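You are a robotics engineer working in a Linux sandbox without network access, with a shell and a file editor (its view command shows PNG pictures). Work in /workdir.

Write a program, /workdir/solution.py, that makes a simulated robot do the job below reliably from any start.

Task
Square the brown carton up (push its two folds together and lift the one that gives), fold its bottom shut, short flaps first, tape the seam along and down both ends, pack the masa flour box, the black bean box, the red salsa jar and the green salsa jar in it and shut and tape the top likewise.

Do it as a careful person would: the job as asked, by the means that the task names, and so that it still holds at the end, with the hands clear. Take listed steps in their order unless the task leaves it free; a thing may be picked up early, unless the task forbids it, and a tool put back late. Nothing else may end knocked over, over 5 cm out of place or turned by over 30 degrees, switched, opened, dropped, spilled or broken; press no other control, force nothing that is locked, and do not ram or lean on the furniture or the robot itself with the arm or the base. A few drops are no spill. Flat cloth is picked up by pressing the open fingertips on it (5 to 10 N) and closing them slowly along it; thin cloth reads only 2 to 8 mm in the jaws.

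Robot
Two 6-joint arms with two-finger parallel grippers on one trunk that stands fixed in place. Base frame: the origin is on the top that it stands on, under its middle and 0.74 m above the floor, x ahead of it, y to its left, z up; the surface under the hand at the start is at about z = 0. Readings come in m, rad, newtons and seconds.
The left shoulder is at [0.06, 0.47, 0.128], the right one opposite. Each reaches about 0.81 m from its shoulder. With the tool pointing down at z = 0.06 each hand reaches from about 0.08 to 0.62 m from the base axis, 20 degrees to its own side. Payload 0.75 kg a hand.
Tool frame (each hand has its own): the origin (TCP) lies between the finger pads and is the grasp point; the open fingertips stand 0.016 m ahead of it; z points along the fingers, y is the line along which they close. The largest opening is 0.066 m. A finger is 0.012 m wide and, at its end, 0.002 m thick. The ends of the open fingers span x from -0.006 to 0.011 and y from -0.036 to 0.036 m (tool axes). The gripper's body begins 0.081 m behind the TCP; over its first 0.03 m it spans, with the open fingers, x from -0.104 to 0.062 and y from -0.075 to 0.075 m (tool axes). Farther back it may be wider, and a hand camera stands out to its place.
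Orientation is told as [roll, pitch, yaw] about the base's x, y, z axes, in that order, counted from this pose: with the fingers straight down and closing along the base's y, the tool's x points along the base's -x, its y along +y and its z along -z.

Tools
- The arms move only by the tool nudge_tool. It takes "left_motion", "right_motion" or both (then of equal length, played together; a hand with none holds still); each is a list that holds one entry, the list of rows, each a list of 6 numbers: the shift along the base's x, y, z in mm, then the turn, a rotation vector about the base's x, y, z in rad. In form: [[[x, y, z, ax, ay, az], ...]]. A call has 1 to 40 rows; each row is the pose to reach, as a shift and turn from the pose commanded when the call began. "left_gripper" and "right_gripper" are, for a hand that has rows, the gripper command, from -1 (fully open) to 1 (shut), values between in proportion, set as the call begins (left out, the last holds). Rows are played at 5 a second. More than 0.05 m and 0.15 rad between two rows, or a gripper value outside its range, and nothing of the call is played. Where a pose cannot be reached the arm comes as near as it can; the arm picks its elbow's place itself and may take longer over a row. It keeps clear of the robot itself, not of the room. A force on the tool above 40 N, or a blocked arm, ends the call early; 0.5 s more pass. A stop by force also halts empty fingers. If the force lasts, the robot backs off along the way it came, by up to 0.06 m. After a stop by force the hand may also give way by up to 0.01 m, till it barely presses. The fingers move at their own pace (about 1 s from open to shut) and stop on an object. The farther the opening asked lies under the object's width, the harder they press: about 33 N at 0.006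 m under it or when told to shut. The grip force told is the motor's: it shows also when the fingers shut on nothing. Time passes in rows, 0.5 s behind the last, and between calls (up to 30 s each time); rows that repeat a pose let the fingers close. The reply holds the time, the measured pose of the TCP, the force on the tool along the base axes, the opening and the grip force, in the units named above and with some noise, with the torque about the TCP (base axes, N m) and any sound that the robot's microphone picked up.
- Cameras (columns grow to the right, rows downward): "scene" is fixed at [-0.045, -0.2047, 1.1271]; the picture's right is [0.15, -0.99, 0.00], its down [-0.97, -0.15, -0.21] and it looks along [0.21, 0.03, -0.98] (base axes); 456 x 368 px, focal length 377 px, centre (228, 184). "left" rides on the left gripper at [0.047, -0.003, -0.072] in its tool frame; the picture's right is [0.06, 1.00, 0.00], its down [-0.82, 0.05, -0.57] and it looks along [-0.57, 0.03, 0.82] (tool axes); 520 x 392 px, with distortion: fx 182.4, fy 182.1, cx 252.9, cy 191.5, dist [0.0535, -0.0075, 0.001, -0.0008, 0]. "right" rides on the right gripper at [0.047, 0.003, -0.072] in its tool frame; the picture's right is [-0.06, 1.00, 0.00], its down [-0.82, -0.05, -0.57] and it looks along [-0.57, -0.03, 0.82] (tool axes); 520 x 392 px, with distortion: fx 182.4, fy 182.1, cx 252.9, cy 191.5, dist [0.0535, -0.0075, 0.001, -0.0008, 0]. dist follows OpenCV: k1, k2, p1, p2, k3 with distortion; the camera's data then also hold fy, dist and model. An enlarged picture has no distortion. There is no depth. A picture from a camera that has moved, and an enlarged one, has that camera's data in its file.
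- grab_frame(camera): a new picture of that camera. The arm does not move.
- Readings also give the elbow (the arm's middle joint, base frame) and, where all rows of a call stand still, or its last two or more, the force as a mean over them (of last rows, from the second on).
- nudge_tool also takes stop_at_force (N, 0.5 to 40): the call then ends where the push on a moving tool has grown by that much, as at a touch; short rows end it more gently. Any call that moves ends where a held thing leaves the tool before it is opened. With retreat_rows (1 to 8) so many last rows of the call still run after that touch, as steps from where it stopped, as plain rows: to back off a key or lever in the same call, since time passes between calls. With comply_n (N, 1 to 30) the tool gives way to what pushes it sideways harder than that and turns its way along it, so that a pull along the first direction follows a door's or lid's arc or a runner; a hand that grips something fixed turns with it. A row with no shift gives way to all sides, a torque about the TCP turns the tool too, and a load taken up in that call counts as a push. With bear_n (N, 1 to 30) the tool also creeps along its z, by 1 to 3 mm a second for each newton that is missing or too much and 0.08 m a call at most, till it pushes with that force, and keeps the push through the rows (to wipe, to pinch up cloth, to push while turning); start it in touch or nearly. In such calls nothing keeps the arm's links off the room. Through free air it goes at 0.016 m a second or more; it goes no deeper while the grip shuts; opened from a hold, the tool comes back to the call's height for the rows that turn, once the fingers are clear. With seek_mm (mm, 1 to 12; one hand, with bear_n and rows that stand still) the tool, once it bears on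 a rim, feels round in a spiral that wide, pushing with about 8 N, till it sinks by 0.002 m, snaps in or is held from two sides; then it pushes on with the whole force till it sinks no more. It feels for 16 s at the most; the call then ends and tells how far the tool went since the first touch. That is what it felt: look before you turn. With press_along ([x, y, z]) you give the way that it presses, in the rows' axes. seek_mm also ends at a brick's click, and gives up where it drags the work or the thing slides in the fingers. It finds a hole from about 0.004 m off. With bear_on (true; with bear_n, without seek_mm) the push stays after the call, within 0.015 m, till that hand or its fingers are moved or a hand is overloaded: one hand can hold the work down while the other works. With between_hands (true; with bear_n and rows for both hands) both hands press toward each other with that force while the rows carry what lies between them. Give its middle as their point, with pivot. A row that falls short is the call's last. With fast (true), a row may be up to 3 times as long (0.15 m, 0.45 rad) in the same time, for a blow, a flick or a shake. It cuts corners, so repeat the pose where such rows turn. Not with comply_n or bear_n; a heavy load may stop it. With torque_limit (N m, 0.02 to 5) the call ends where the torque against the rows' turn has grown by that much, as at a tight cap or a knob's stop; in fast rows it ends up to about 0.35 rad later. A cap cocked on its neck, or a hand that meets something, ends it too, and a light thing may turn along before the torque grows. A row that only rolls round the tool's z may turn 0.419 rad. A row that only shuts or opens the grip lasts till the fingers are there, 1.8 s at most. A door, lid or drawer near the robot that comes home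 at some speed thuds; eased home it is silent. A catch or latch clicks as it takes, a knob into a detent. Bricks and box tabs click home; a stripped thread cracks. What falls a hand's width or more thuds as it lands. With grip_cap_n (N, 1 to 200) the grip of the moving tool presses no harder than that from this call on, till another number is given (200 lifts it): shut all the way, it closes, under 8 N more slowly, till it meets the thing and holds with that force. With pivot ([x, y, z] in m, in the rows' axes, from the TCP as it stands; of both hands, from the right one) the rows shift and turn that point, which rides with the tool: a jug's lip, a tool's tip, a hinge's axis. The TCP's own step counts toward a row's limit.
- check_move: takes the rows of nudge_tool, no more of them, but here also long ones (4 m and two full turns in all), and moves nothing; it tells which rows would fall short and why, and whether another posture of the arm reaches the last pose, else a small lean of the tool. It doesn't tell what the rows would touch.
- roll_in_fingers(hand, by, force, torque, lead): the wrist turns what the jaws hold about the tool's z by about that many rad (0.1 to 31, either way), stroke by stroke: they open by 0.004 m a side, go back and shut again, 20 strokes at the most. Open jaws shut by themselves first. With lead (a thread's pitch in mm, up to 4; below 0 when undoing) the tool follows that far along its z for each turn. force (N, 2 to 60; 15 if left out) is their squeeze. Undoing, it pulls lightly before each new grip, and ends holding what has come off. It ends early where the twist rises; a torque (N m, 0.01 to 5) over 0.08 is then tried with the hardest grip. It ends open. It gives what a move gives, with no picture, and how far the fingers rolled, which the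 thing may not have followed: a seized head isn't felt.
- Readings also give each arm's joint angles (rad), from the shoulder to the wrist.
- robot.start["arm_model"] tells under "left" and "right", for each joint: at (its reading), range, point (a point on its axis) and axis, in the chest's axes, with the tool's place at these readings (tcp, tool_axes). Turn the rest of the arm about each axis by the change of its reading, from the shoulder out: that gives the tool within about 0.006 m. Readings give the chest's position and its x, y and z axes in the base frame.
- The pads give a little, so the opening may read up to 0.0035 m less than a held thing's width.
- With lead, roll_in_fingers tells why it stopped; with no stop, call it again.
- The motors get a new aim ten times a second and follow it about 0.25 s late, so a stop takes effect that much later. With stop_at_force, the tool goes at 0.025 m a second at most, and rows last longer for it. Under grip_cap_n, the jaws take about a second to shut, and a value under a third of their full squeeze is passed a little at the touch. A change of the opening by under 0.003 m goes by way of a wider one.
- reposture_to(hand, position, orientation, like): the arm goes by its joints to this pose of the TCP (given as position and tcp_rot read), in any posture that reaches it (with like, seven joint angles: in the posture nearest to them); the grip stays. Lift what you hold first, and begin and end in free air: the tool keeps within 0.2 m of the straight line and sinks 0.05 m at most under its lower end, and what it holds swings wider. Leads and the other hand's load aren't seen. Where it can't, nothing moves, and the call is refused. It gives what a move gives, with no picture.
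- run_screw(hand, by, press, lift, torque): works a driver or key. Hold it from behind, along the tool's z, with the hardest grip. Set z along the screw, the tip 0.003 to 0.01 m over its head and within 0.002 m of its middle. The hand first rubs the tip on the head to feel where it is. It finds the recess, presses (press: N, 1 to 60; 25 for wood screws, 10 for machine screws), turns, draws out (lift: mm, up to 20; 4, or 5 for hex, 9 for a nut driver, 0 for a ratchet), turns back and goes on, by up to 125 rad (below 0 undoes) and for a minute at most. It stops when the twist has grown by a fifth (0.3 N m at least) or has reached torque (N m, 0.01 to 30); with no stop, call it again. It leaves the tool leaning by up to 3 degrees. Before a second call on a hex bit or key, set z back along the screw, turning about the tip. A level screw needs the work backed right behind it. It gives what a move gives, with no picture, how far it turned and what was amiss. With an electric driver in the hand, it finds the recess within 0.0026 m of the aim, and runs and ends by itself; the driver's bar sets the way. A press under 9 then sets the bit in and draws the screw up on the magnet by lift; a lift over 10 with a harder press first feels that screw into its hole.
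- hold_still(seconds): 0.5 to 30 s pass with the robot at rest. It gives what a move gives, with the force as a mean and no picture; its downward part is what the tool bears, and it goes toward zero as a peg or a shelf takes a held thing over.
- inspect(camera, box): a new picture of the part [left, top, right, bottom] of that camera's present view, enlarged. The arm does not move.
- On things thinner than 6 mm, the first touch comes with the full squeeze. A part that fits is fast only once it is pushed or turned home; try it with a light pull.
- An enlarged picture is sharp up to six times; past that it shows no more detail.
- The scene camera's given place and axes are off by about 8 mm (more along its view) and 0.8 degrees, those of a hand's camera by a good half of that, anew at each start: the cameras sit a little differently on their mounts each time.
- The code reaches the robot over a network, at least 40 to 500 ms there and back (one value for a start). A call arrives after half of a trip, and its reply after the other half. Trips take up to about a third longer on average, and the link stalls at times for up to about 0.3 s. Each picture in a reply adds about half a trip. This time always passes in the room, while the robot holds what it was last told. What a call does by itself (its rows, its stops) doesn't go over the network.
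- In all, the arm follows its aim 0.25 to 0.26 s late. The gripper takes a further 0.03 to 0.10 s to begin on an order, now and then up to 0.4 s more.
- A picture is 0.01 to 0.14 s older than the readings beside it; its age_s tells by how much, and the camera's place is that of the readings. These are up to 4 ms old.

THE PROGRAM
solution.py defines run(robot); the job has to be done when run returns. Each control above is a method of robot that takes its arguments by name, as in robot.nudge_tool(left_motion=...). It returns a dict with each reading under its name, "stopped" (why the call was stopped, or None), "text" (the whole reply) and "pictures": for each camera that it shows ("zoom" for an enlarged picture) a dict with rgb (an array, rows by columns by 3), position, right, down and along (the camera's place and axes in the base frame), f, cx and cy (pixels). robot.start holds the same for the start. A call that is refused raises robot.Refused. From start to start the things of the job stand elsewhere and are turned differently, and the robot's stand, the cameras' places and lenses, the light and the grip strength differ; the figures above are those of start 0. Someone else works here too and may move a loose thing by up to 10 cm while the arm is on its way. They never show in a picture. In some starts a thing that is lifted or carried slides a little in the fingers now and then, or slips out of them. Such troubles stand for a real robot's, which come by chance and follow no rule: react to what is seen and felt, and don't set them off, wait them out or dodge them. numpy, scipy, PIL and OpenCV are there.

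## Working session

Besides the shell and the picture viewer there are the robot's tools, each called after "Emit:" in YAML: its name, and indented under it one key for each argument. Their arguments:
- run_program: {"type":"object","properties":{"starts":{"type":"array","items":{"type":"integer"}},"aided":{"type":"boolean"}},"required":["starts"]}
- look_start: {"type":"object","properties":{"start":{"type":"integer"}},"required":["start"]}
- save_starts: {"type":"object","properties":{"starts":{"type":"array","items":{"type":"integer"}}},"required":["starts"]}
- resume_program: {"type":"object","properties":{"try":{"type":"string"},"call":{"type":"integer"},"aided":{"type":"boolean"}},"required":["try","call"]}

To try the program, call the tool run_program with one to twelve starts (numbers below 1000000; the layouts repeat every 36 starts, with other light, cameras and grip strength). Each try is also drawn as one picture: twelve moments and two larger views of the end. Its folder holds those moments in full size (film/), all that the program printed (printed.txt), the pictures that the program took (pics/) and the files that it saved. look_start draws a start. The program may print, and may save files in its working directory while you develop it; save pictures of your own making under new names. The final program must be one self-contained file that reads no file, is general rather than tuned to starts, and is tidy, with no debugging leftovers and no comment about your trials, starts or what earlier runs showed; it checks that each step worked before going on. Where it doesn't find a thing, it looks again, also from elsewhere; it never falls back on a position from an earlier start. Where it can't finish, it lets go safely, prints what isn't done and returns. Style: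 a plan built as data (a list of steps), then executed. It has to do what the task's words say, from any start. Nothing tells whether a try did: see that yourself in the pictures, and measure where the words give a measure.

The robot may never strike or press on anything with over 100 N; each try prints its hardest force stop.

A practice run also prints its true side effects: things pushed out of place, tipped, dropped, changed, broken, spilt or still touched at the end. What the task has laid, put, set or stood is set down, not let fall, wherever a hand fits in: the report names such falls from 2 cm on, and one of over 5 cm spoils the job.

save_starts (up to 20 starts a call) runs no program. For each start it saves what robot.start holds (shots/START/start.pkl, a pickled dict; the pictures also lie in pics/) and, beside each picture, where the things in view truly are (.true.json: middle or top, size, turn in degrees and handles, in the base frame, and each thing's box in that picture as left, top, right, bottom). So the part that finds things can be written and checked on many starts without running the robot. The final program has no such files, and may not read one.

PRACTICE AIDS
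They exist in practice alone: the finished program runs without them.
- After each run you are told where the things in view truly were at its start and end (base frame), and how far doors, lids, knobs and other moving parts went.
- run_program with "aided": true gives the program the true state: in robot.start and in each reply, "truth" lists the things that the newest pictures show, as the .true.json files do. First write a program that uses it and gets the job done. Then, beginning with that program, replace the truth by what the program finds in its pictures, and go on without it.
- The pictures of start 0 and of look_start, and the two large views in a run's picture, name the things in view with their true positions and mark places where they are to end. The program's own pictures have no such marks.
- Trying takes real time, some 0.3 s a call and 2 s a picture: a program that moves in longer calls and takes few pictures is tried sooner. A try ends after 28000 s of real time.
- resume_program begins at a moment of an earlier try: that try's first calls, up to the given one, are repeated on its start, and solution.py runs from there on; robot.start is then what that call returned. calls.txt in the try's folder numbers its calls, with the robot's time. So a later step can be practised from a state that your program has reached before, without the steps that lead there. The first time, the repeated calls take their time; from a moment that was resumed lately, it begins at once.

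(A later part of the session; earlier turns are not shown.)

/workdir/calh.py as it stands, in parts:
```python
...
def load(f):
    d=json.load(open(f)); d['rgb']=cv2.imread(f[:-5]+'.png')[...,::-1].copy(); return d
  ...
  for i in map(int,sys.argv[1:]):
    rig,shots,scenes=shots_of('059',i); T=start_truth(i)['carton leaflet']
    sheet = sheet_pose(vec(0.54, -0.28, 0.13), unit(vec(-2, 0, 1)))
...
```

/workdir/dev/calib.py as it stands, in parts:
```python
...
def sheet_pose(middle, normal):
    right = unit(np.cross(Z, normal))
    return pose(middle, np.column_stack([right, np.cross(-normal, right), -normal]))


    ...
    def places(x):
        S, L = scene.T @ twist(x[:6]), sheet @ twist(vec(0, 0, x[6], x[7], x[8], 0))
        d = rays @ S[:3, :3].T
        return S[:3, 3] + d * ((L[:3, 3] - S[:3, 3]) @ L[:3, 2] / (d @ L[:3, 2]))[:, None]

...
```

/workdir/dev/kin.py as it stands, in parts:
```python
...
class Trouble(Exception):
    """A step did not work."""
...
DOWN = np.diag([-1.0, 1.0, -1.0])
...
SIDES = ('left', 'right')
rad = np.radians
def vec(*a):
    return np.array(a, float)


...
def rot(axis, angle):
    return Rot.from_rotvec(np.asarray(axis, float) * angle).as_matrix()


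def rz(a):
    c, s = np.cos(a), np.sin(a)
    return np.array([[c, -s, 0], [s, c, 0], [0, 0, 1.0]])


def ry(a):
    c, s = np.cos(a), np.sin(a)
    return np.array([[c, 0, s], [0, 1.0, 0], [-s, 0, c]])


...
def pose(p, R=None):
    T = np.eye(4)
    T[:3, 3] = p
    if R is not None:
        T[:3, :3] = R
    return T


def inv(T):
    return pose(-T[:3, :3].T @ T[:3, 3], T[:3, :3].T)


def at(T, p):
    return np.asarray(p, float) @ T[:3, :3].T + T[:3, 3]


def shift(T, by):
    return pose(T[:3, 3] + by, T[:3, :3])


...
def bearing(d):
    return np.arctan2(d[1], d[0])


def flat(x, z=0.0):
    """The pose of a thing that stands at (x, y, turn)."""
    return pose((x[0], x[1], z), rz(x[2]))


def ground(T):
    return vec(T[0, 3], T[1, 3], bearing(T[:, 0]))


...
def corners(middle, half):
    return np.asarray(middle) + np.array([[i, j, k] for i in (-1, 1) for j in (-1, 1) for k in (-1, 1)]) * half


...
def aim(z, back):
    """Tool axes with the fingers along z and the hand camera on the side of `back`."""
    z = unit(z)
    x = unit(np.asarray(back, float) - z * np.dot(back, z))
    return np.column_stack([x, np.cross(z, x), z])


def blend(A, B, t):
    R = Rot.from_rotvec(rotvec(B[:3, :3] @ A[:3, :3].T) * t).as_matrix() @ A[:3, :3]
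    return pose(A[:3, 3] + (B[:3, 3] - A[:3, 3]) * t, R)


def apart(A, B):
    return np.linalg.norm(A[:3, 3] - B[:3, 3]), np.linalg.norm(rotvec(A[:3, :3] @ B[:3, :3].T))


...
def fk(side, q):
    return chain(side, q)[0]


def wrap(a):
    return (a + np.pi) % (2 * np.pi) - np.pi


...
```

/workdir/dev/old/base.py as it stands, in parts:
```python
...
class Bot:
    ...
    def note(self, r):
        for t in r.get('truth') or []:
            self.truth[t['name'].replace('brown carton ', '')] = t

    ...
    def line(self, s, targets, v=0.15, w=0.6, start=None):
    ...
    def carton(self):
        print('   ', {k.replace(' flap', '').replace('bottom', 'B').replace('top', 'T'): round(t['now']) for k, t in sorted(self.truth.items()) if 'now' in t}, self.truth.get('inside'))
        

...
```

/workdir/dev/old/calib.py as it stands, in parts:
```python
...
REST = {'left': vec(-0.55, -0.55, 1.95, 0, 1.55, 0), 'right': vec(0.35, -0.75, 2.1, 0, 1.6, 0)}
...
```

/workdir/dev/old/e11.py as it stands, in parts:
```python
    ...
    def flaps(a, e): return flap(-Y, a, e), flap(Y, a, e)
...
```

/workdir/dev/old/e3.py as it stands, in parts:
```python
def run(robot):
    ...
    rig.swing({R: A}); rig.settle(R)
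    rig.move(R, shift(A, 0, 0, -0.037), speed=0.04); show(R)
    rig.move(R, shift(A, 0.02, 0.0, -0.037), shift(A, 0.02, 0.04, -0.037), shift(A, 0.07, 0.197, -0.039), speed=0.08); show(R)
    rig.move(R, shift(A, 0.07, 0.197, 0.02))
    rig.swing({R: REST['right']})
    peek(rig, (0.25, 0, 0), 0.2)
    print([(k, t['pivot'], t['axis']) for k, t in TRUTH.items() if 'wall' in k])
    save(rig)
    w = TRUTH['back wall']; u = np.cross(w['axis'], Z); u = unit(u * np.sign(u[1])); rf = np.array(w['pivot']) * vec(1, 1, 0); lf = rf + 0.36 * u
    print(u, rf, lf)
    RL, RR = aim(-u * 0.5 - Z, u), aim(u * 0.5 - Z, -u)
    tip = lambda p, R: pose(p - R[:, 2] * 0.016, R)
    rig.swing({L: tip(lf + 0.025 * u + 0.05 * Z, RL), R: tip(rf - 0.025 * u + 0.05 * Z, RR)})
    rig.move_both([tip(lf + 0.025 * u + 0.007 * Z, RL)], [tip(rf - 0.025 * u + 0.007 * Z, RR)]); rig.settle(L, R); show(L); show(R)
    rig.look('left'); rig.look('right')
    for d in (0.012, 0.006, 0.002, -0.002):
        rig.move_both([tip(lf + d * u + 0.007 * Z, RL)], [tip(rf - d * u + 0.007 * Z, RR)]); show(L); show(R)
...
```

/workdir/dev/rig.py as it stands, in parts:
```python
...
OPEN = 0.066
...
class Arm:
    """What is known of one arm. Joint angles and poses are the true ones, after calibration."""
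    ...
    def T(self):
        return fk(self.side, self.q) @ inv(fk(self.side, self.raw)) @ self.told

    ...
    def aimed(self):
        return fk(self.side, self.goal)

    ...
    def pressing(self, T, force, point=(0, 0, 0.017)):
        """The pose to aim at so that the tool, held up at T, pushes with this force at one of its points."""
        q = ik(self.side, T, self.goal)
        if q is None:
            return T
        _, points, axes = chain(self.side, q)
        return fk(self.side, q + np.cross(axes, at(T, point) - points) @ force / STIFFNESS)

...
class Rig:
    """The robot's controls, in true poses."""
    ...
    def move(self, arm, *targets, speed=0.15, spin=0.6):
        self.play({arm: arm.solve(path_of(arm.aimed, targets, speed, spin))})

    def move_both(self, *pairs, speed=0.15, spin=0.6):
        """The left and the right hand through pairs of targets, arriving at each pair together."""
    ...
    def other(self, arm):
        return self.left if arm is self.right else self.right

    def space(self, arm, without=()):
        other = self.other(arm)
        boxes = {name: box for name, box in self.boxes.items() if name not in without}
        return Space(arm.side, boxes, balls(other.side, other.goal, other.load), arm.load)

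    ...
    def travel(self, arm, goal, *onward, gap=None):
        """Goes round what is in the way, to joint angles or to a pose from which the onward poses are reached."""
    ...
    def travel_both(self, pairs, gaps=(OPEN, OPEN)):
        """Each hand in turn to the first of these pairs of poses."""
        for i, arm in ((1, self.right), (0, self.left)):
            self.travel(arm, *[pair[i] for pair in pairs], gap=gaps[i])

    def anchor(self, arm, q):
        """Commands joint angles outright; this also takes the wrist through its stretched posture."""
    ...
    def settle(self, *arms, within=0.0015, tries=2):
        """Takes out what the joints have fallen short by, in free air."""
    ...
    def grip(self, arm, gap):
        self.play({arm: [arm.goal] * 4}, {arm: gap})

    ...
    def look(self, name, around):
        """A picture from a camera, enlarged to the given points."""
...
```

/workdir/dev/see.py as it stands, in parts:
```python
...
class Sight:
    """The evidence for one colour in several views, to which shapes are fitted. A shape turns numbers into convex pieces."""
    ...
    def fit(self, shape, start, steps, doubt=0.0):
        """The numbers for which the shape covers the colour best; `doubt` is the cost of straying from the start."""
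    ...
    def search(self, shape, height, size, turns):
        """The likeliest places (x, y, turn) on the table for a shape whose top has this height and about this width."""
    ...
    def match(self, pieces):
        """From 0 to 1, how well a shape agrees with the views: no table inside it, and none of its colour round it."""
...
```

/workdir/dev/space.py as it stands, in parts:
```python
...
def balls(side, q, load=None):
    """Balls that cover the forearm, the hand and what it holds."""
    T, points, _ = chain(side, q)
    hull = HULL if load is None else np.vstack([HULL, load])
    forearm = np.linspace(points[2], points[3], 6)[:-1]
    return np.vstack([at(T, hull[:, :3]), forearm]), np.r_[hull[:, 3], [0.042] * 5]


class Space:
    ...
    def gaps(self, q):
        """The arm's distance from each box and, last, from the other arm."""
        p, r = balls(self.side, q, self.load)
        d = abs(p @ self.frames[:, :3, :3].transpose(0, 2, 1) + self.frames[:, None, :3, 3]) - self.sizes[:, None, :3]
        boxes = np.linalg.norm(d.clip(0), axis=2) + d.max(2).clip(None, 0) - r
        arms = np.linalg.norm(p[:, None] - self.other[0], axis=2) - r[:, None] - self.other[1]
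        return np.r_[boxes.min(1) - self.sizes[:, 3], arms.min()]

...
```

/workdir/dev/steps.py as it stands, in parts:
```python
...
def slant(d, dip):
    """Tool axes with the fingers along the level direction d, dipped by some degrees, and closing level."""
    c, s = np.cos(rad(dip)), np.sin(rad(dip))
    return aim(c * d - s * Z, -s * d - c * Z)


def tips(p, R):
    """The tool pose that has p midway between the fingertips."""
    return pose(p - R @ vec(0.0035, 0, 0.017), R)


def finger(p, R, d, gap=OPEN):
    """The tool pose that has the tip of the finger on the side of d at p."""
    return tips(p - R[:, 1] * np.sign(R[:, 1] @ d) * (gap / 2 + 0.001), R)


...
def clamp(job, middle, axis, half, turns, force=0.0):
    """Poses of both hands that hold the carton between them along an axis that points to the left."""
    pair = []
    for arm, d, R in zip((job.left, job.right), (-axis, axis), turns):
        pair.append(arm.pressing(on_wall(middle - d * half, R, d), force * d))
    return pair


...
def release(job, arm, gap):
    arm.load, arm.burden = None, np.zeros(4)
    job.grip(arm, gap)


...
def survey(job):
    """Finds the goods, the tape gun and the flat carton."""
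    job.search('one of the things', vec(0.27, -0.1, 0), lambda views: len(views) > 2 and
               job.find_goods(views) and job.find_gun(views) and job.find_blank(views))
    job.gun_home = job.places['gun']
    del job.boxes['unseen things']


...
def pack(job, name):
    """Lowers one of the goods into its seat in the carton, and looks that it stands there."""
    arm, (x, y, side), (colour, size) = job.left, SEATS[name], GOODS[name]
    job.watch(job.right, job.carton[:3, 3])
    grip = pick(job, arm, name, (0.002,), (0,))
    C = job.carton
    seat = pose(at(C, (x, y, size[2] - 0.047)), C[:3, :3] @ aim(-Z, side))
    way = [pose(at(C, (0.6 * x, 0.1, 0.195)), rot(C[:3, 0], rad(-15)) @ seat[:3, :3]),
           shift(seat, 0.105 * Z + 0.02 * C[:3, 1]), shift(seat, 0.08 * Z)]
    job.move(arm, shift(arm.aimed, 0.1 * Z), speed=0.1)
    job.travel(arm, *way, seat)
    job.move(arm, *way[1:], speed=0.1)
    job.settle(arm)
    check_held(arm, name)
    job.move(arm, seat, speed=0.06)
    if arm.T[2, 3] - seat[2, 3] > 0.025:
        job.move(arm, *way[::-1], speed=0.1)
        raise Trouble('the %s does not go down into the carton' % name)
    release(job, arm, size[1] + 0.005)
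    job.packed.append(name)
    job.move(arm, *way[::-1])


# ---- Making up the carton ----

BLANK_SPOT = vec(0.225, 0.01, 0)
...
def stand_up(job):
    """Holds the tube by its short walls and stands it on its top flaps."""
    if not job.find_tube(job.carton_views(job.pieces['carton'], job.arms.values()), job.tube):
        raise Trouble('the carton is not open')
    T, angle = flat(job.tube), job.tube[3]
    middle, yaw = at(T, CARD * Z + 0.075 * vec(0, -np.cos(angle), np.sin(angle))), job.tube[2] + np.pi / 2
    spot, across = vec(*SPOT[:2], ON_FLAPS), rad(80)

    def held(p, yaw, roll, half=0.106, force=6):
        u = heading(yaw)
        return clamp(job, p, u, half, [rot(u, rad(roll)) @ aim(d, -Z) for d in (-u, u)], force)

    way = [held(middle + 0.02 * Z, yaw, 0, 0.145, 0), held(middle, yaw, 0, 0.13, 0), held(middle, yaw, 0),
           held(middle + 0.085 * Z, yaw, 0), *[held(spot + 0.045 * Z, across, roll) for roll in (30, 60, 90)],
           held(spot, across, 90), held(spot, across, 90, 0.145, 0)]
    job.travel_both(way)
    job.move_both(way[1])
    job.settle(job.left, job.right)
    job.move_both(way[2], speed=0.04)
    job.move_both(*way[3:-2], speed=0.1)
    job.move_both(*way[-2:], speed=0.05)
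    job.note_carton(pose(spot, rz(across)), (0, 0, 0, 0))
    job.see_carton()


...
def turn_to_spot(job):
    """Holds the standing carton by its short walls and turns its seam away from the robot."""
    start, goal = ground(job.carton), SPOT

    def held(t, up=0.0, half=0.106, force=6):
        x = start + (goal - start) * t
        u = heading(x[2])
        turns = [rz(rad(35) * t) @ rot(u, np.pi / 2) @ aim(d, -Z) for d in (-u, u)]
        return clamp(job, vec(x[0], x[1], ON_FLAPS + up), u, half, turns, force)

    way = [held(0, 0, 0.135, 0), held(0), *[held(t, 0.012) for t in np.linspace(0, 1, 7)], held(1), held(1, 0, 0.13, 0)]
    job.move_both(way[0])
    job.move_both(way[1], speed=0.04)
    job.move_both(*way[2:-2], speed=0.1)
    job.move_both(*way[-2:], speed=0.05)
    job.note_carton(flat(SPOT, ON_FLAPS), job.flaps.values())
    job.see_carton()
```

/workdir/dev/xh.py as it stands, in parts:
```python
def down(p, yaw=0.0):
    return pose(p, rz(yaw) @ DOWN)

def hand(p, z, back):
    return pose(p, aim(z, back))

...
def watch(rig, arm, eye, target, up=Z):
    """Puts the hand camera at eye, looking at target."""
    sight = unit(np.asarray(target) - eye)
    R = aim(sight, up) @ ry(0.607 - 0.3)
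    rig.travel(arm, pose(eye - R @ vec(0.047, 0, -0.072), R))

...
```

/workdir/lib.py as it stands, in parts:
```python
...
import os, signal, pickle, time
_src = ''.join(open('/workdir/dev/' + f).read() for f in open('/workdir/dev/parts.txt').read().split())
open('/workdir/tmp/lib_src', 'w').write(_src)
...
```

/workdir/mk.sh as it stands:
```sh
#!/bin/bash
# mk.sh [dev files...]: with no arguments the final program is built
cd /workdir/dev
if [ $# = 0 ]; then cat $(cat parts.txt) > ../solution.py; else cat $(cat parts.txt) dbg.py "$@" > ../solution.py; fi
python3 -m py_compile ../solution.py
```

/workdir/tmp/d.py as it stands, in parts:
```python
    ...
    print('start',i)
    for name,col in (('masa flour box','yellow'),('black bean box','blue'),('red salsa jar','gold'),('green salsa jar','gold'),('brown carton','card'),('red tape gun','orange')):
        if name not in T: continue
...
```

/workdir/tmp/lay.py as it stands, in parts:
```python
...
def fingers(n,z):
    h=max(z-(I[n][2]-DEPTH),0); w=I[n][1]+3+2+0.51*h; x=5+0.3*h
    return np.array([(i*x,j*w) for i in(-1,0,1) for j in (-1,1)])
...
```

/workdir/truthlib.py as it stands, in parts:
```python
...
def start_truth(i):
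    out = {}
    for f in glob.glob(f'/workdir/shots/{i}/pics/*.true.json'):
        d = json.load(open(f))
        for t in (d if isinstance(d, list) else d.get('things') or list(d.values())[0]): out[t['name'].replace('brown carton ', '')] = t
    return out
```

View /workdir/tmp/m.png

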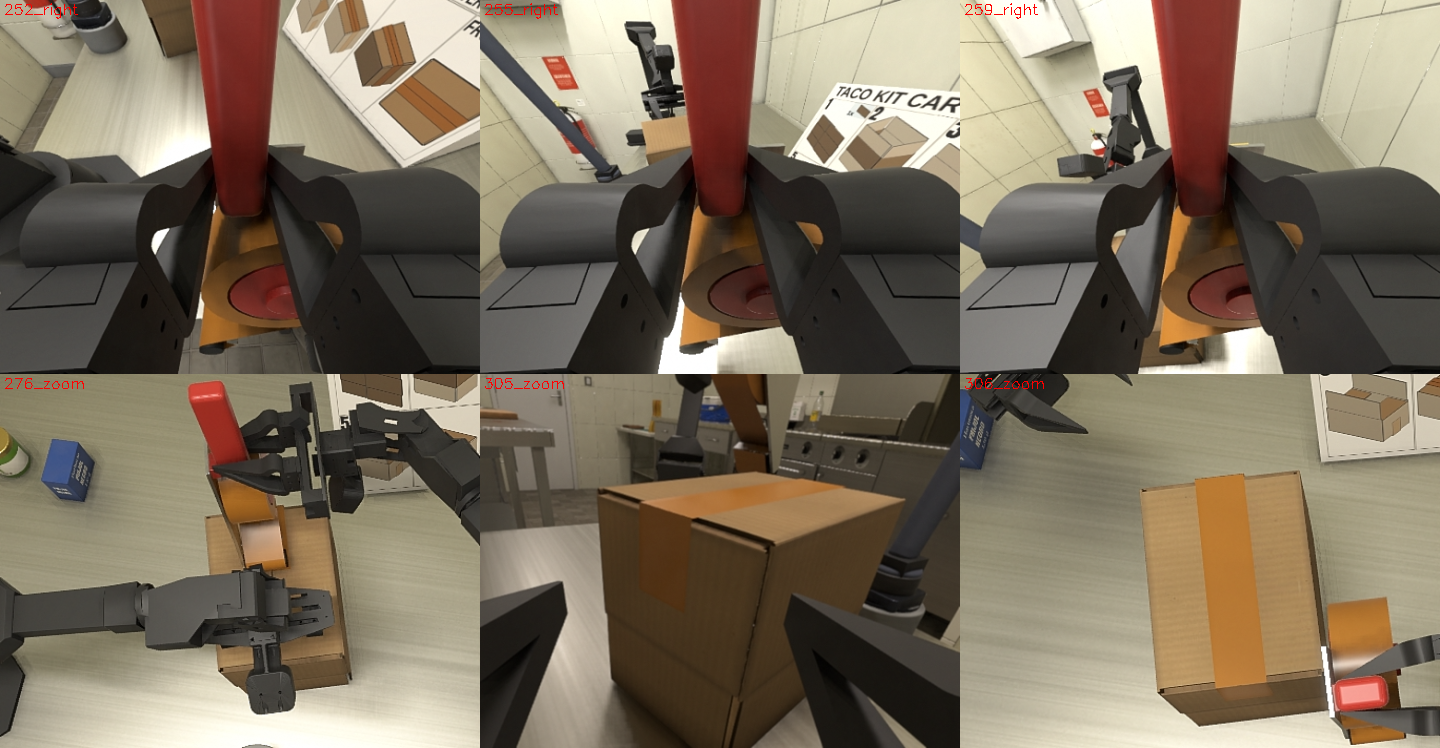

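```bash
cd /workdir
cat > dev/steps2.py <<'E'


def turn_over(job):
    """Holds the carton by its long walls and turns it onto its taped bottom."""
    C = job.carton
    s = C[:3, 1]

    def held(level, roll, dip, half=0.076, force=8):
        Q = rot(s, rad(roll))
        return clamp(job, vec(*C[:2, 3], level) - 0.005 * Q[:, 2], s, half, [Q @ aim(d, Z) @ ry(rad(-dip)) for d in (-s, s)], force)

    way = [held(ON_FLAPS, 0, 15, 0.11, 0), held(ON_FLAPS, 0, 15), *[held(0.185, roll, 0) for roll in range(0, 181, 30)],
           held(0.085, 180, -15), held(ON_BOTTOM - 0.003, 180, -15), held(ON_BOTTOM, 180, -15, 0.1, 0)]
    job.travel_both(way)
    job.settle(job.left, job.right)
    job.move_both(way[1], speed=0.04)
    job.move_both(*way[2:-2], speed=0.1)
    job.move_both(*way[-2:], speed=0.05)
    job.note_carton(flat(ground(C), ON_BOTTOM), (0, 0, 0, 0))
    job.stuck = set()


def spread(job, names):
    """Bends two facing flaps outward, so that they leave room for the hand."""
    C = job.carton
    back, tilts, end = (Y, (15, 22), -90) if 'left' in names else (-X, (0, 15), -52)

    def pushed(angle, up=0.0):
        return [C @ tips(on_flap(name, angle, 0.058, -0.006) + up * Z, aim(rot(np.cross(FLAPS[name][0], Z), rad(tilt)) @ -Z, back))
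                for name, tilt in zip(names, tilts)]

    first = min(15 + max(0, *(job.flaps[name] for name in names)), 65)
    way = [pushed(first, 0.035 + first / 2000)] + [pushed(angle) for angle in np.linspace(first, end, 8)]
    job.travel_both(way)
    job.settle(job.left, job.right)
    job.move_both(*way[1:], speed=0.06)
    job.move_both(*way[-2:2:-1], way[0])
    job.note_carton(C, [0.4 * end if name in names else angle for name, angle in job.flaps.items()])


def open_wide(job):
    """Bends all four top flaps outward."""
    job.see_carton()
    for names, least in ((('left', 'right'), -25), (('far', 'near'), -6)):
        if max(job.flaps[name] for name in names) > least:
            job.rest()
            spread(job, names)
    job.see_carton()
    if max(job.flaps['left'], job.flaps['right']) > -25:
        raise Trouble('the long flaps do not stay open')


# ---- Shutting ----

def fold_short_flaps(job):
    """Folds a short flap in with a finger of each hand; the left hand then holds both down."""
    left, right, C = job.left, job.right, job.carton
    if max(job.flaps['left'], job.flaps['right']) > 15:
        spread(job, ('left', 'right'))

    def far(angle, up=0.0):
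        radius, y = np.interp(angle, (15, 55), (0.06, 0.069)), np.interp(angle, (15, 42), (0.01, 0.02))
        return C @ finger(on_flap('far', angle, radius, 0.001) + (0, y, up - 0.001), slant(-Y, 90), X)

    def near(angle, up=0.0):
        radius = np.interp(angle, (-10, 40), (0.058, 0.035))
        return C @ finger(on_flap('near', angle, radius, 0.001) + (0, -0.038, up - 0.001), slant(Y, 90), X)

    angles = [(-32, -24), (-10, -10), (15, 10), (42, 35)]
    angles = [a for a in angles if a[0] > min(job.flaps['far'], job.flaps['near']) - 32] or angles[-1:]
    way = [(far(angles[0][0], 0.035), near(angles[0][1] - 5, 0.04))] + [(far(a), near(b)) for a, b in angles]
    way += [(far(55), near(55)), (far(70), near(75, -0.002)), (far(82), near(96, -0.006)), (far(90, -0.014), near(96, -0.008))]
    job.travel_both(way)
    job.settle(left, right)
    job.move_both(*way[1:], speed=0.05)
    job.move(right, near(55), shift(near(35, 0.045), -0.012 * C[:3, 0]))
    job.move(left, far(90, -0.026), speed=0.05)
    if abs(left.T[2, 3] - far(90, -0.005)[2, 3]) > 0.012:
        raise Trouble('the short flaps are not shut')
    job.note_carton(C, (90, 90, job.flaps['right'], job.flaps['left']))


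def fold_long_flaps(job):
    """Folds the right flap over the short ones and holds it down while the left hand folds the other."""
    left, right, C = job.left, job.right, job.carton

    def pushed(name, angle, radius, dip):
        return C @ tips(on_flap(name, angle, radius, 0.004) - 0.001 * Z, slant(FLAPS[name][0], dip))

    def sweep(name):
        return np.linspace(max(job.flaps[name] - 28, -72), 102, 14)

    way = [pushed('right', angle, np.interp(angle, (0, 45, 90), (0.058, 0.062, 0.05)), 18) for angle in sweep('right')]
    job.travel(right, shift(way[0], -0.02 * C[:3, 1]), *way, gap=OPEN)
    hold = pushed('right', 90, 0.045, 18)
    job.move(right, *way, right.pressing(hold, -12 * Z), speed=0.06)
    if right.T[2, 3] - hold[2, 3] > 0.015:
        raise Trouble('the right flap is not shut')
    job.note_carton(C, (90, 90, 90, job.flaps['left']))
    job.move(left, shift(left.aimed, 0.06 * Z), shift(left.aimed, 0.125 * Z + 0.03 * C[:3, 1]))
    way = [pushed('left', angle, 0.057, 61) for angle in sweep('left')]
    beside = shift(way[0], 0.02 * C[:3, 1])
    job.travel(left, shift(beside, 0.06 * Z), beside, *way)
    job.move(left, beside, speed=0.1)
    job.move(left, *way, speed=0.06)
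    job.move(left, pushed('left', 70, 0.057, 61), pushed('left', 45, 0.057, 61), shift(pushed('left', 30, 0.057, 61), 0.04 * Z))
    job.note_carton(C, (90, 90, 90, 50))
    press_seam(job, -0.055)
    job.move(right, shift(hold, 0.015 * Z), shift(hold, 0.04 * Z - 0.08 * C[:3, 1]))
    job.see_carton([right])
    if min(job.flaps.values()) < 60:
        raise Trouble('a flap stands open')


def press_seam(job, x):
    """Presses the two left fingertips on the long flaps, one on each side of the seam."""
    arm, C = job.left, job.carton
    R = aim(rot(Y, rad(-7)) @ -Z, X) if x < 0 else aim(-Z, -X)
    way = [C @ tips(vec(x, 0, TOP + up), R) for up in (0.07, 0.05, -0.001)]
    job.travel(arm, *way, gap=OPEN)
    job.settle(arm)
    job.move(arm, way[1], arm.pressing(way[2], -16 * Z), speed=0.06)
    if abs(arm.T[2, 3] - way[2][2, 3]) > 0.01:
        raise Trouble('the long flaps are not shut')
    job.note_carton(C, (90, 90, 90, 90))
    job.pressed = x


def leave_seam(job):
    arm, s = job.left, job.carton[:3, 1]
    job.move(arm, shift(arm.T, 0.01 * Z), speed=0.05)
    job.move(arm, shift(arm.aimed, 0.03 * Z + 0.01 * s), shift(arm.aimed, 0.07 * Z + 0.18 * s))
    job.pressed = None


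# ---- Taping ----

GUN_GRIP = pose((-0.175, 0.037, -0.004), aim(-Z, -X))
# Where the roller lands, in the carton's frame; the way that the card faces there; how the handle leans.
FAR_END = [(vec(0.12, 0, z), X, -15) for z in (0.005, 0.023, 0.04)]
SEAM = [(vec(x, 0, 0.066), Z, np.interp(x, (-0.1, 0.02), (30, -5))) for x in 0.09625 - 0.0175 * np.arange(12)]
NEAR_END = [(vec(-0.12, 0, z), -X, 55) for z in (0.04, 0.023, 0.005)]


def gun_at(job, p, lean):
    """The tool pose that has the roller at p, and the handle leaning toward the near end by some degrees."""
    return job.carton @ pose(p + 0.005 * Y, ry(rad(-lean)) @ np.column_stack([-Z, X, -Y])) @ job.gun_grip


def gun_way(job, G):
    """Tool poses that tip the lying gun up over its roller's edge and bring it, hanging, beside the carton."""
    edge = pose(at(G, (0.012, 0, -0.029)))
    way = [shift(edge, up * Z) @ pose(0, rot(G[:3, 1], rad(angle))) @ inv(edge) @ G @ job.gun_grip
           for angle, up in ((0, 0), (15, 0.002), (30, 0.002), (45, 0.003), (60, 0.01))]
    beside = gun_at(job, vec(0.02, -0.15, 0.15 - job.carton[2, 3]), 0)
    return way + [shift(blend(way[-1], beside, 0.25), 0.015 * Z), beside]


def take_gun(job):
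    """Looks at the lying gun from above, grips its handle and raises it."""
    arm = job.right
    job.gun_grip = GUN_GRIP
    for _ in range(4):
        G = job.places['gun']
        job.travel(arm, shift(G @ GUN_GRIP, 0.08 * Z), *gun_way(job, G), gap=0.05)
        if not job.see_gun():
            job.search('the tape gun', G[:3, 3], job.find_gun, [arm])
        elif apart(job.places['gun'] @ GUN_GRIP, G @ GUN_GRIP)[0] < 0.012:
            break
    job.gun_home = job.places['gun']
    way = gun_way(job, job.gun_home)
    job.move(arm, shift(way[0], 0.04 * Z))
    job.settle(arm)
    job.move(arm, way[0], speed=0.08)
    job.grip(arm, 0)
    check_gun(job)
    job.forget('gun')
    arm.load, arm.burden = np.c_[at(inv(GUN_GRIP), GUN_BALLS[:, :3]), GUN_BALLS[:, 3]], vec(-0.06, 0, 0, 0.3)
    job.move(arm, *way[1:5], speed=0.1)
    arm.burden = vec(-0.06, 0, 0, 0.45)
    job.move(arm, *way[5:])


def check_gun(job):
    if abs(job.right.gap - 0.022) > 0.005:
        raise Trouble('the tape gun is not between the fingers')


def dab(job, p, normal, lean):
    """Presses the roller down on one place until tape is heard to come off the roll; False if it never is."""
    arm, roller = job.right, inv(job.gun_grip)[:3, 3]
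    along = np.cross(normal, Y)
    for force, aside, ahead in ((5, 0, 0), (7, -0.005, 0.004), (7, 0.007, -0.004)):
        force += 2 * normal[2]
        spot = p + aside * Y + ahead * along
        off = gun_at(job, spot + 0.007 * normal, lean)
        on = arm.pressing(gun_at(job, spot - 0.001 * force * normal[0] * X, lean), -force * job.carton[:3, :3] @ normal, roller)
        job.move(arm, off, on, on, off, speed=0.06, spin=0.4)
        check_gun(job)
        if 'rip' in job.heard:
            return True
    return False


def lay(job, places, may_miss):
    """Sticks the tape down on a row of places."""
    for p, normal, lean in places:
        if tuple(p) not in job.stuck and dab(job, p, normal, lean):
            job.stuck.add(tuple(p))
    if sum(tuple(p) not in job.stuck for p, _, _ in places) > may_miss:
        raise Trouble('the tape does not stick')


def tape(job):
    """Lays one strip up the far wall, along the seam and down the near wall, and tears it off."""
    arm = job.right

    def guide(*stops, speed=0.1):
        job.move(arm, *[gun_at(job, vec(x, y, z), lean) for x, y, z, lean in stops], speed=speed, spin=0.5)

    job.see_gun_grip()
    guide((0.06, -0.13, 0.095, -5), (0.135, -0.02, 0.085, -5), (0.135, 0, 0.005, -15))
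    job.settle(arm)
    lay(job, FAR_END, 1)
    guide((0.127, 0, 0.058, -10), (0.12, 0, 0.076, -5), (0.098, 0, 0.074, -5), speed=0.06)
    lay(job, SEAM[:5], 1)
    leave_seam(job)
    lay(job, SEAM[5:], 1)
    press_seam(job, 0.05)
    guide((-0.1, 0, 0.075, 35), (-0.126, 0, 0.072, 50), (-0.127, 0, 0.045, 55), speed=0.06)
    lay(job, NEAR_END, 1)
    guide((-0.135, 0, 0.003, 55), (-0.145, 0, 0.003, 30), (-0.16, 0, 0.003, 15), (-0.16, -0.12, 0.05, 15), speed=0.06)
    if 'snap' not in job.heard:
        raise Trouble('the tape was not heard to part')
    guide((-0.1, -0.15, 0.06, 10))
    leave_seam(job)


def put_gun_back(job):
    """Lays the gun down where it was taken from."""
    arm = job.right
    if arm.load is not None:
        job.see_gun_grip()
        way = gun_way(job, shift(job.gun_home, 0.001 * Z))
        job.move(arm, *way[:3:-1])
        arm.burden = vec(-0.06, 0, 0, 0.3)
        job.move(arm, *way[3::-1], speed=0.08)
        release(job, arm, 0.05)
        job.note_gun(job.gun_home)
        job.move(arm, shift(way[0], 0.08 * Z))
    if not job.see_gun() or apart(job.places['gun'], job.gun_home)[0] > 0.035:
        raise Trouble('the tape gun does not lie in its place')
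E
cat > dev/plan.py <<'E'


# ---- The plan ----

def back_off(job):
    """Lays down what the hands hold and takes them clear of the work."""
    for arm in job.arms.values():
        job.anchor(arm, arm.q)
    if job.right.load is not None and job.right.gap > 0.01 and 'gun' not in job.boxes:
        job.move(job.right, shift(job.right.aimed, 0.03 * Z), speed=0.06)
        put_gun_back(job)
    for arm in job.arms.values():
        release(job, arm, OPEN)
        job.move(arm, shift(arm.aimed, 0.02 * Z - 0.04 * arm.aimed[:3, 2]), speed=0.08)
    job.pressed = None
    job.rest()


def hold_seam(job):
    if job.pressed is None:
        job.see_carton()
        press_seam(job, -0.055)


SHUT = [(Job.see_carton,), (fold_short_flaps,), (fold_long_flaps,)]
TAPE = [(hold_seam,), (take_gun,), (tape,)]

# Each stage is a list of steps with their arguments. After trouble the hands back off and the stage begins again.
PLAN = [
    ('calibrate the arms and cameras', [(calibrate,)]),
    ('find the things', [(survey,)]),
    ('clear the table', [(clear_table,)]),
    ('square the carton up', [(slide_to_middle,), (square_up,)]),
    ('stand the carton on its top', [(stand_up,)]),
    ('crease the short bottom flaps', [(Job.see_carton,), (crease_short_flaps,), (turn_to_spot,)]),
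    ('shut the bottom', SHUT),
    ('tape the bottom', TAPE),
    ('put the tape gun back', [(put_gun_back,)]),
    ('turn the carton over', [(Job.see_carton,), (turn_over,)]),
    ('open the top', [(open_wide,)]),
    *[('pack the ' + name, [(pack, name)]) for name in GOODS],
    ('shut the top', SHUT),
    ('tape the top', TAPE),
    ('put the tape gun back', [(put_gun_back,)]),
    ('take the hands clear', [(Job.rest,)]),
]
ATTEMPTS = 4


def perform(job, what, steps):
    """Runs one stage; False if it fails every time."""
    for _ in range(ATTEMPTS):
        try:
            for step, *args in steps:
                step(job, *args)
            return True
        except Trouble as trouble:
            print('Could not %s: %s.' % (what, trouble))
        try:
            back_off(job)
        except Trouble as trouble:
            print('Could not back off: %s.' % trouble)
    return False


def run(robot):
    job = Job(robot)
    for i, (what, steps) in enumerate(PLAN):
        if not perform(job, what, steps):
            print('Not done: %s.' % '; '.join(what for what, _ in PLAN[i:]))
            return
    print('The carton is packed and taped.')
E
echo "kin.py cam.py see.py space.py rig.py calib.py things.py steps.py steps2.py plan.py" > dev/parts.txt
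python3 - <<'E'
import re
p='/workdir/dev/things.py'; s=open(p).read()
s=s.replace("""        self.places, self.pieces, self.packed = {}, {}, []
        self.blank = self.tube = self.carton = self.flaps = self.gun_home = self.gun_grip = None
""","""        self.places, self.pieces, self.packed, self.stuck = {}, {}, [], set()
        self.blank = self.tube = self.carton = self.flaps = self.pressed = self.gun_home = self.gun_grip = None
""")
s=s.replace('''    def search(self, what, near, find):
        """Gathers views, from the stations nearest to a place first, until `find` is content with them."""
        region = corners((0.22, -0.1, 0.03), vec(0.26, 0.45, 0.03))
        views = [self.look('scene', np.vstack([region, corners(near, 0.1)]))]
        for side, p in sorted(STATIONS, key=lambda station: np.linalg.norm(station[1] - near)):
            self.travel(self.arms[side], pose(p, DOWN), gap=OPEN)
''','''    def search(self, what, near, find, arms=None):
        """Gathers views, from the stations nearest to a place first, until `find` is content with them."""
        sides = [arm.side for arm in arms or self.arms.values()]
        for side in sides:
            self.travel(self.arms[side], REST[side])
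        region = corners((0.22, -0.1, 0.03), vec(0.26, 0.45, 0.03))
        views = [self.look('scene', np.vstack([region, corners(near, 0.1)]))]
        for side, p in sorted((s for s in STATIONS if s[0] in sides), key=lambda station: np.linalg.norm(station[1] - near)):
            self.travel(self.arms[side], pose(p, DOWN), gap=OPEN)
''')
s=s.replace('''    def find_gun(self, views):
        sight = self.sight(views, 'red or orange')
        for x in sight.search(gun_shape, 0.054, 0.09, np.arange(18) * np.pi / 9):
            if sight.match(gun_shape(x)) > 0.6 and sight.match(gun_shape(x)[:1]) > 0.4:
                G = flat(x, 0.03) @ pose(-ROLL)
                self.note('gun', G, gun_shape(x), G @ pose((-0.14, 0.055, 0)), (0.153, 0.062, 0.029, 0))
                return True
        return False
''','''    def note_gun(self, G):
        self.note('gun', G, at(G, GUN), G @ pose((-0.14, 0.055, 0)), (0.153, 0.062, 0.029, 0))

    def find_gun(self, views):
        sight = self.sight(views, 'red or orange')
        for x in sight.search(gun_shape, 0.054, 0.09, np.arange(18) * np.pi / 9):
            if sight.match(gun_shape(x)) > 0.6 and sight.match(gun_shape(x)[:1]) > 0.4:
                self.note_gun(flat(x, 0.03) @ pose(-ROLL))
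                return True
        return False

    def see_gun(self):
        """Measures the lying gun from the right hand above it; False if it is not about where it was."""
        around = self.pieces['gun'].reshape(-1, 3)
        around = around + 0.04 * np.sign(around - around.mean(0))
        sight = self.sight([self.look(name, around) for name in ('right', 'scene')], 'red or orange')
        x = sight.fit(gun_shape, ground(self.places['gun'] @ pose(ROLL)), (0.01, 0.01, 0.08))
        if sight.match(gun_shape(x)) < 0.7 or sight.match(gun_shape(x)[:1]) < 0.7:
            return False
        self.note_gun(flat(x, 0.03) @ pose(-ROLL))
        return True

    def see_gun_grip(self):
        """Measures how the gun has slid and swung between the right fingers."""
        self.look('right', at(self.right.T, corners((0, 0, 0.02), 0.2)))
''')
open(p,'w').write(s)
p='/workdir/dev/steps.py'; s=open(p).read()
s=s.replace("""    job.note_carton(pose(spot, rz(across)), (0, 0, 0, 0))
    job.see_carton()
""","""    job.note_carton(pose(spot, rz(across)), (0, 0, 0, 0))
""")
s=s.replace("""    job.note_carton(flat(SPOT, ON_FLAPS), job.flaps.values())
    job.see_carton()
""","""    job.note_carton(flat(SPOT, ON_FLAPS), job.flaps.values())
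""")
s=s.replace("""    job.gun_home = job.places['gun']
""","")
s=s.replace("""    job.packed.append(name)
    job.move(arm, *way[::-1])
""","""    job.move(arm, *way[::-1])
    job.watch(arm, C[:3, 3])
    if not job.see_packed(name, at(C, (x, y, -0.045))):
        raise Trouble('the %s does not stand in the carton' % name)
""")
open(p,'w').write(s)
p='/workdir/dev/things.py'; s=open(p).read()
s=s.replace('''    # The gun

''','''    def see_packed(self, name, foot):
        """Looks whether one of the goods stands in the carton with its foot about here."""
        (colour, size), top = GOODS[name], foot + GOODS[name][1][2] * Z

        def shape(x):
            return shape_of(name)(x).clip((-9, -9, size[2] - 0.01)) + foot[2] * Z

        sight = self.sight([self.look('scene', corners(top, 0.08))], colour, [name])
        x = sight.fit(shape, (*foot[:2], ground(self.carton)[2]), (0.005, 0.005, 0.1))
        if sight.match(shape(x)) < 0.3 or np.hypot(*(x - foot)[:2]) > 0.025:
            return False
        self.packed.append(name)
        self.pieces[name] = shape_of(name)(x) + foot[2] * Z
        return True

    # The gun

''')
open(p,'w').write(s)
E
cat > dev/dbg.py <<'E'


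import pickle, os, time, signal, traceback, glob
np.set_printoptions(precision=4, suppress=True, linewidth=170)


def watchdog(wall=2400, cpu=900):
    def bark(*a):
        raise SystemExit('watchdog')
    signal.signal(signal.SIGALRM, bark); signal.alarm(wall)
    signal.signal(signal.SIGPROF, bark); signal.setitimer(signal.ITIMER_PROF, cpu)
watchdog()

TRUTH, COUNT, CLOCK = {}, [0], [0.0]
LOGF = open('log.txt', 'w')
def log(*a):
    print('[%d %.0fs]' % (COUNT[0], CLOCK[0]), *a, file=LOGF, flush=True)
_print = print
def print(*a, **k):
    _print(*a, **k)
    if 'file' not in k: log('PRINT', *a)
def mm(v): return np.round(np.asarray(v) * 1000, 1).tolist()

_call = Rig.call
def _logged(self, name, **args):
    COUNT[0] += 1
    r = _call(self, name, **args)
    CLOCK[0] = r.get('clock', CLOCK[0])
    for t in r.get('truth') or []:
        TRUTH[t['name'].replace('brown carton ', '')] = dict(t, n=COUNT[0])
    odd = [l for l in r.get('text', '').split('\n') if not l.startswith(('left_', 'right_', 'chest', 'clock')) and 'joints allow' not in l and 'stops so far' not in l]
    if name in ('nudge_tool', 'reposture_to'):
        who = [a for a in self.arms.values() if a.side + '_motion' in args or args.get('hand') == a.side]
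        site = [f.name for f in traceback.extract_stack()[:-1] if f.name not in ('_logged', '_checked', 'play', 'wrapped', 'perform', 'run', '<module>')][-3:]
        log('   ', '/'.join(site), *['%s %s err %s F %s gap %.1f' % (a.side[0].upper(), np.round(a.T[:3, 3], 3).tolist(), mm(a.T[:3, 3] - a.aimed[:3, 3]), a.force.tolist(), a.gap * 1000) for a in who], *(['!!', odd] if odd and name == 'nudge_tool' else []))
    return r
Rig.call = _logged

def flatten(o):
    if isinstance(o, Arm): return ('@arm', o.side)
    if type(o).__module__ == Rig.__module__ and hasattr(o, '__dict__') and not callable(o):
        return ('@obj', type(o).__name__, {k: flatten(v) for k, v in o.__dict__.items()})
    if isinstance(o, dict): return {k: flatten(v) for k, v in o.items()}
    if isinstance(o, list): return [flatten(v) for v in o]
    return o

def inflate(o, rig):
    if isinstance(o, tuple) and o and isinstance(o[0], str):
        if o[0] == '@arm': return rig.arms[o[1]]
        if o[0] == '@obj':
            x = globals()[o[1]].__new__(globals()[o[1]]); x.__dict__.update(inflate(o[2], rig)); return x
    if isinstance(o, dict): return {k: inflate(v, rig) for k, v in o.items()}
    if isinstance(o, list): return [inflate(v, rig) for v in o]
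    return o

def save(rig, stage):
    d = dict(arms={s: a.__dict__ for s, a in rig.arms.items()}, n=COUNT[0], truth=TRUTH, stage=stage,
             rig=flatten({k: v for k, v in rig.__dict__.items() if k not in ('robot', 'arms', 'left', 'right')}))
    pickle.dump(d, open('ck%d.pkl' % COUNT[0], 'wb'))

def restore(robot, run, n):
    d = pickle.load(open(glob.glob('/workdir/runs/%s*/ck%d.pkl' % (run, n))[0], 'rb'))
    rig = Job.__new__(Job); rig.robot = robot; rig.arms = {}
    for s in SIDES:
        rig.arms[s] = Arm.__new__(Arm); rig.arms[s].__dict__.update(d['arms'][s])
    rig.left, rig.right = rig.arms['left'], rig.arms['right']
    rig.__dict__.update(inflate(d['rig'], rig)); COUNT[0] = d['n']
    TRUTH.update(d['truth'])
    return rig, d['stage']

_play = Rig.play
def _checked(self, joints, gaps=None):
    for a, js in joints.items():
        sp = self.space(a)
        o = self.other(a)
        worst = np.full(len(sp.names) + 1, 9.0)
        for i, q in enumerate(js):
            if o in joints: sp.other = balls(o.side, joints[o][min(i, len(joints[o]) - 1)], o.load)
            worst = np.minimum(worst, sp.gaps(q))
        bad = {n: round(w * 1000) for n, w in zip(sp.names + ['arm'], worst) if w < (0.004 if n != 'table' else -0.004) and n != 'carton'}
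        jump = np.abs(np.diff([a.goal] + list(js), axis=0)).max()
        if jump > 0.45: bad['JUMP'] = round(jump, 2)
        if bad: log('   ~~', '/'.join([f.name for f in traceback.extract_stack()[:-1] if f.name not in ('wrapped', 'perform', 'run', '<module>')][-3:]), a.side, bad)
    return _play(self, joints, gaps)
Rig.play = _checked

def fresh(k): return TRUTH.get(k, {}).get('n', -99) > COUNT[0] - 4
def angles():
    return ' '.join('%s=%.0f' % (k.replace(' flap', '').replace(' bottom', 'B').replace(' top', 'T').replace(' wall', 'W'), t['now']) for k, t in sorted(TRUTH.items()) if 'now' in t and fresh(k) and abs(t['now']) > 1.5)
def gun_truth():
    g = TRUTH['red tape gun']; c = np.array(g['centre']); R = rz(np.radians(g['yaw']))
    return pose(vec(c[0], c[1], 0.03) + R @ vec(0.141, -0.055, 0), R)
def carton_truth():
    g = lambda k: np.array(TRUTH[k]['centre'])
    u = g('left wall') - g('right wall')
    return vec(*((g('left wall') + g('right wall')) / 2), np.degrees(wrap(2 * bearing(u)) / 2))

_match = Sight.match
MATCH = []
def _m(self, pieces):
    v = _match(self, pieces); MATCH.append(round(float(v), 2)); return v
Sight.match = _m

def spy(name, say):
    inner = getattr(Job, name)
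    def wrapped(job, *a, **k):
        del MATCH[:]; t0 = time.process_time(); out = 'raised'
        try:
            out = inner(job, *a, **k)
            return out
        finally:
            try: text = say(job, *a)
            except Exception as e: text = '(%s)' % type(e).__name__
            log('SEE', name, out, MATCH, 'cpu %.1f' % (time.process_time() - t0), text)
    setattr(Job, name, wrapped)
def good_text(job, names):
    out = []
    for n in names:
        x = ground(job.places[n]); t = TRUTH.get(n)
        out.append('%s %s' % (n[:5], np.round(x, 3).tolist()) + (' err %s %.1f' % (mm(x[:2] - t['centre'][:2]), 0 if n in JARS else np.degrees(wrap(2 * (x[2] - rad(t['yaw']))) / 2)) if t else ''))
    return '; '.join(out)
def gun_text(job, *a):
    G = job.places['gun']; s = str(np.round(ground(G), 3).tolist())
    if 'red tape gun' in TRUTH:
        E = inv(gun_truth()) @ G; s += ' err at grip %s %.1f' % (mm(at(E, GUN_GRIP[:3, 3]) - GUN_GRIP[:3, 3]), np.degrees(bearing(E[:, 0])))
    return s
def carton_text(job, *a):
    x = ground(job.carton); s = '%s %.1f flaps %s' % (mm(x[:2]), np.degrees(x[2]), [round(v) for v in job.flaps.values()])
    if 'left wall' in TRUTH: s += ' TRUE %s %s' % (np.round(carton_truth() * (1000, 1000, 1000, 1), 1).tolist(), angles())
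    return s
def blank_text(job, *a):
    s = str(np.round(job.blank, 3).tolist())
    if 'back wall' in TRUTH:
        w = TRUTH['back wall']; ax = -np.array(w['axis']); s += ' TRUE %s' % np.round(vec(*(np.array(w['centre']) + 0.075 * np.cross(Z, ax))[:2], bearing(ax)), 3).tolist()
    return s
def grip_text(job, *a):
    H = job.gun_grip; s = 'grip %s alpha %.1f' % (mm(H[:3, 3]), np.degrees(np.arctan2(-H[2, 2], H[0, 2])))
    if fresh('red tape gun'):
        g = TRUTH['red tape gun']; T = inv(job.right.T @ inv(H))
        s += ' TRUE handle (-234, 37, 0)~%s centre (-141, 55, 0)~%s' % (mm(at(T, g['handles'][0])), mm(at(T, g['centre'])))
    return s
spy('find_goods', lambda job, *a: good_text(job, [n for n in GOODS if n in job.places]))
spy('see_good', lambda job, arm, n: good_text(job, [n]))
spy('see_packed', lambda job, n, foot: n + (' true off %s tilt %s' % (mm(TRUTH[n]['centre'] - foot - GOODS[n][1][2] / 2 * Z), TRUTH[n].get('tilt')) if n in TRUTH else ''))
spy('find_gun', gun_text); spy('see_gun', gun_text); spy('see_gun_grip', grip_text)
spy('find_blank', blank_text)
spy('find_tube', lambda job, *a: '%s %s' % (np.round(job.tube, 3), angles()))
spy('see_carton', carton_text)
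for _, steps in PLAN:
    for i, st in enumerate(steps):
        if st[0].__name__ == 'see_carton': steps[i] = (Job.see_carton,)

_perform = perform
def dev_run(robot, resume=None, until=None, attempts=2):
    global ATTEMPTS
    ATTEMPTS = attempts
    for t in robot.start.get('truth') or []:
        TRUTH[t['name'].replace('brown carton ', '')] = t
    job, first = restore(robot, *resume) if resume else (Job(robot), 0)
    for i, (what, steps) in list(enumerate(PLAN))[first:until]:
        save(job, i); log('STAGE', i, what, 'cpu %.0f' % time.process_time())
        if not _perform(job, what, steps):
            print('Not done:', what, COUNT[0]); return job
    save(job, i + 1); log('END'); _print('ok', COUNT[0], CLOCK[0])
    return job
E
cat > dry.py <<'E'
#!/usr/bin/env python3
"""dry.py [layouts...]: kinematic dry run with ideal motion and true perception; reports reach and clearance."""
import sys, os, pickle, numpy as np, json, glob, traceback, collections, re
os.makedirs('/workdir/tmp/dry', exist_ok=True); os.chdir('/workdir/tmp/dry')
src = ''.join(open('/workdir/dev/' + f).read() for f in open('/workdir/dev/parts.txt').read().split() + ['dbg.py'])
open('/workdir/tmp/dry_src', 'w').write(src)
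exec(compile(src, '/workdir/tmp/dry_src', 'exec'))
def start_truth(i):
    out = {}
    for f in glob.glob(f'/workdir/shots/{i}/pics/*.true.json'):
        for t in json.load(open(f))['things']: out[t['name'].replace('brown carton ', '')] = t
    return out
EV = []
def log(*a):
    if '~~' in a[0] or a[0] == 'PRINT': EV.append((STAGE[0],) + a)
STAGE = [0]
def call(self, name, **args):
    COUNT[0] += 1
    for a in self.arms.values():
        a.raw = a.goal - a.offset; a.told = fk(a.side, a.raw)
    CLOCK[0] += 0.9 + 0.2 * len((args.get('left_motion') or args.get('right_motion') or [[0] * 5])[0])
    return {'text': 'rip snap', 'stopped': None}
Rig.call = call
Rig.look = lambda *a: None
Arm.pressing = lambda self, T, *a: T
check_held = check_gun = lambda *a: None
JIT = float(os.environ.get('JIT', 0))
def find_goods(job, views):
    for n in GOODS:
        if n not in job.places: job.note_good(n, vec(*T0[n]['centre'][:2], rad(T0[n]['yaw'])))
    return True
def find_gun(job, views):
    g = T0['red tape gun']; R = rz(rad(g['yaw']))
    job.note_gun(pose(vec(*g['centre'][:2], 0.03) + R @ vec(0.141, -0.055, 0), R)); return True
def find_blank(job, views):
    if job.blank is None:
        k = [k for k in ('back wall', 'back top flap', 'back bottom flap') if k in T0][0]; w = T0[k]
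        ax = -np.array(w['axis']) if k == 'back wall' else np.cross(w['axis'], Z) * (1 if 'top' in k else -1)
        x = vec(*(np.array(w['centre']) + 0.075 * np.cross(Z, ax) + ax * {'back wall': 0, 'back top flap': -0.089}.get(k, 0.089))[:2], bearing(ax))
    else: x = job.blank + JIT * RNG.uniform(-1, 1, 3) * (0.012, 0.025, 0.12)
    job.blank = x; job.note('carton', flat(x), blank_shape(x), flat(x), (0.126, 0.181, 0.011, 0)); return True
def find_tube(job, views, guess):
    job.note_tube(guess + (JIT * RNG.uniform(-1, 1, 4) * (0.015, 0.03, 0.1, 0) if guess is job.tube else 0)); return True
def see_carton(job, watchers=None):
    job.carton_views(job.pieces['carton'], job.arms.values() if watchers is None else watchers)
    if watchers is None:
        x = ground(job.carton); x[:2] = SPOT[:2]; x[2] = SPOT[2] if x[2] < 0.8 else x[2]
        job.note_carton(flat(x + JIT * RNG.uniform(-1, 1, 3) * (0.01, 0.012, 0.06), job.carton[2, 3]), job.flaps.values())
def see_packed(job, n, foot): job.packed.append(n); return True
Job.find_goods, Job.find_gun, Job.find_blank, Job.find_tube, Job.see_carton, Job.see_packed = find_goods, find_gun, find_blank, find_tube, see_carton, see_packed
Job.see_good = Job.see_gun = Job.see_gun_grip = lambda *a: True
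def leaflet(job):
    t = T0['carton leaflet']; n = rz(rad(t['yaw'])) @ vec(0, -np.cos(0.6), np.sin(0.6))
    sheet = sheet_pose(np.array(t['centre']), n) @ pose((0, 0, 0.03))
    job.boxes['leaflet'] = (sheet, vec(0.215, 0.16, 0.03, 0))
def locate_sheet(*a): return None
class Stop(Exception): pass
def adjust(*a): raise Stop
class Robot:
    class Refused(Exception): pass
for i in [int(a) for a in sys.argv[1:]] or range(18):
    T0 = start_truth(i); RNG = np.random.default_rng(i + int(os.environ.get('SEED', 0)))
    robot = Robot(); robot.start = pickle.load(open('/workdir/shots/%d/start.pkl' % i, 'rb'))
    job = Job(robot); del EV[:]; COUNT[0] = CLOCK[0] = 0; times = []
    for k, (what, steps) in enumerate(PLAN):
        STAGE[0] = k; times.append(round(CLOCK[0]))
        try:
            for step, *args in steps:
                (Job.see_carton if step.__name__ == 'wrapped' else step)(job, *args)
        except Stop: leaflet(job)
        except Trouble as e:
            EV.append((k, 'TROUBLE', str(e), [(f.name, f.line[:60]) for f in traceback.extract_tb(e.__traceback__)[1:3]])); break
    worst = {}
    for e in EV:
        if '~~' in e[1]:
            for n, w in e[4].items():
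                if n in GOODS and e[2].split('/')[-2] in ('pick', 'carry') or n == 'gun' and ('take_gun' in e[2] or 'put_gun' in e[2]): continue
                key = (e[0], e[2].split('/')[-2] + '/' + e[2].split('/')[-1][:4], e[3][0], n); worst[key] = (max if n == 'JUMP' else min)(worst.get(key, w), w)
    print(i, 'calls', COUNT[0], 'time', round(CLOCK[0]), ' '.join('%d:%s:%s:%s=%s' % (*k, v) for k, v in worst.items()), *[e for e in EV if e[1] == 'TROUBLE'])
print(times)
E
chmod +x dry.py; ./mk.sh && ./dry.py 0
```

```text
0 calls 115 time 301 2:carry/move:l:table=-4 3:watch/trav:l:pole=2 3:square_up/move:l:table=-29 3:square_up/move:r:table=-9 4:stand_up/move:r:gun=-2 (5, 'TROUBLE', 'the right arm cannot reach [ 0.179 -0.11   0.138]', [('turn_to_spot', 'job.move_both(*way[2:-2], speed=0.1)'), ('move_both', 'self.play({a: a.solve(p) for a, p in paths.items()})')])
[0, 59, 71, 145, 225, 264]
```

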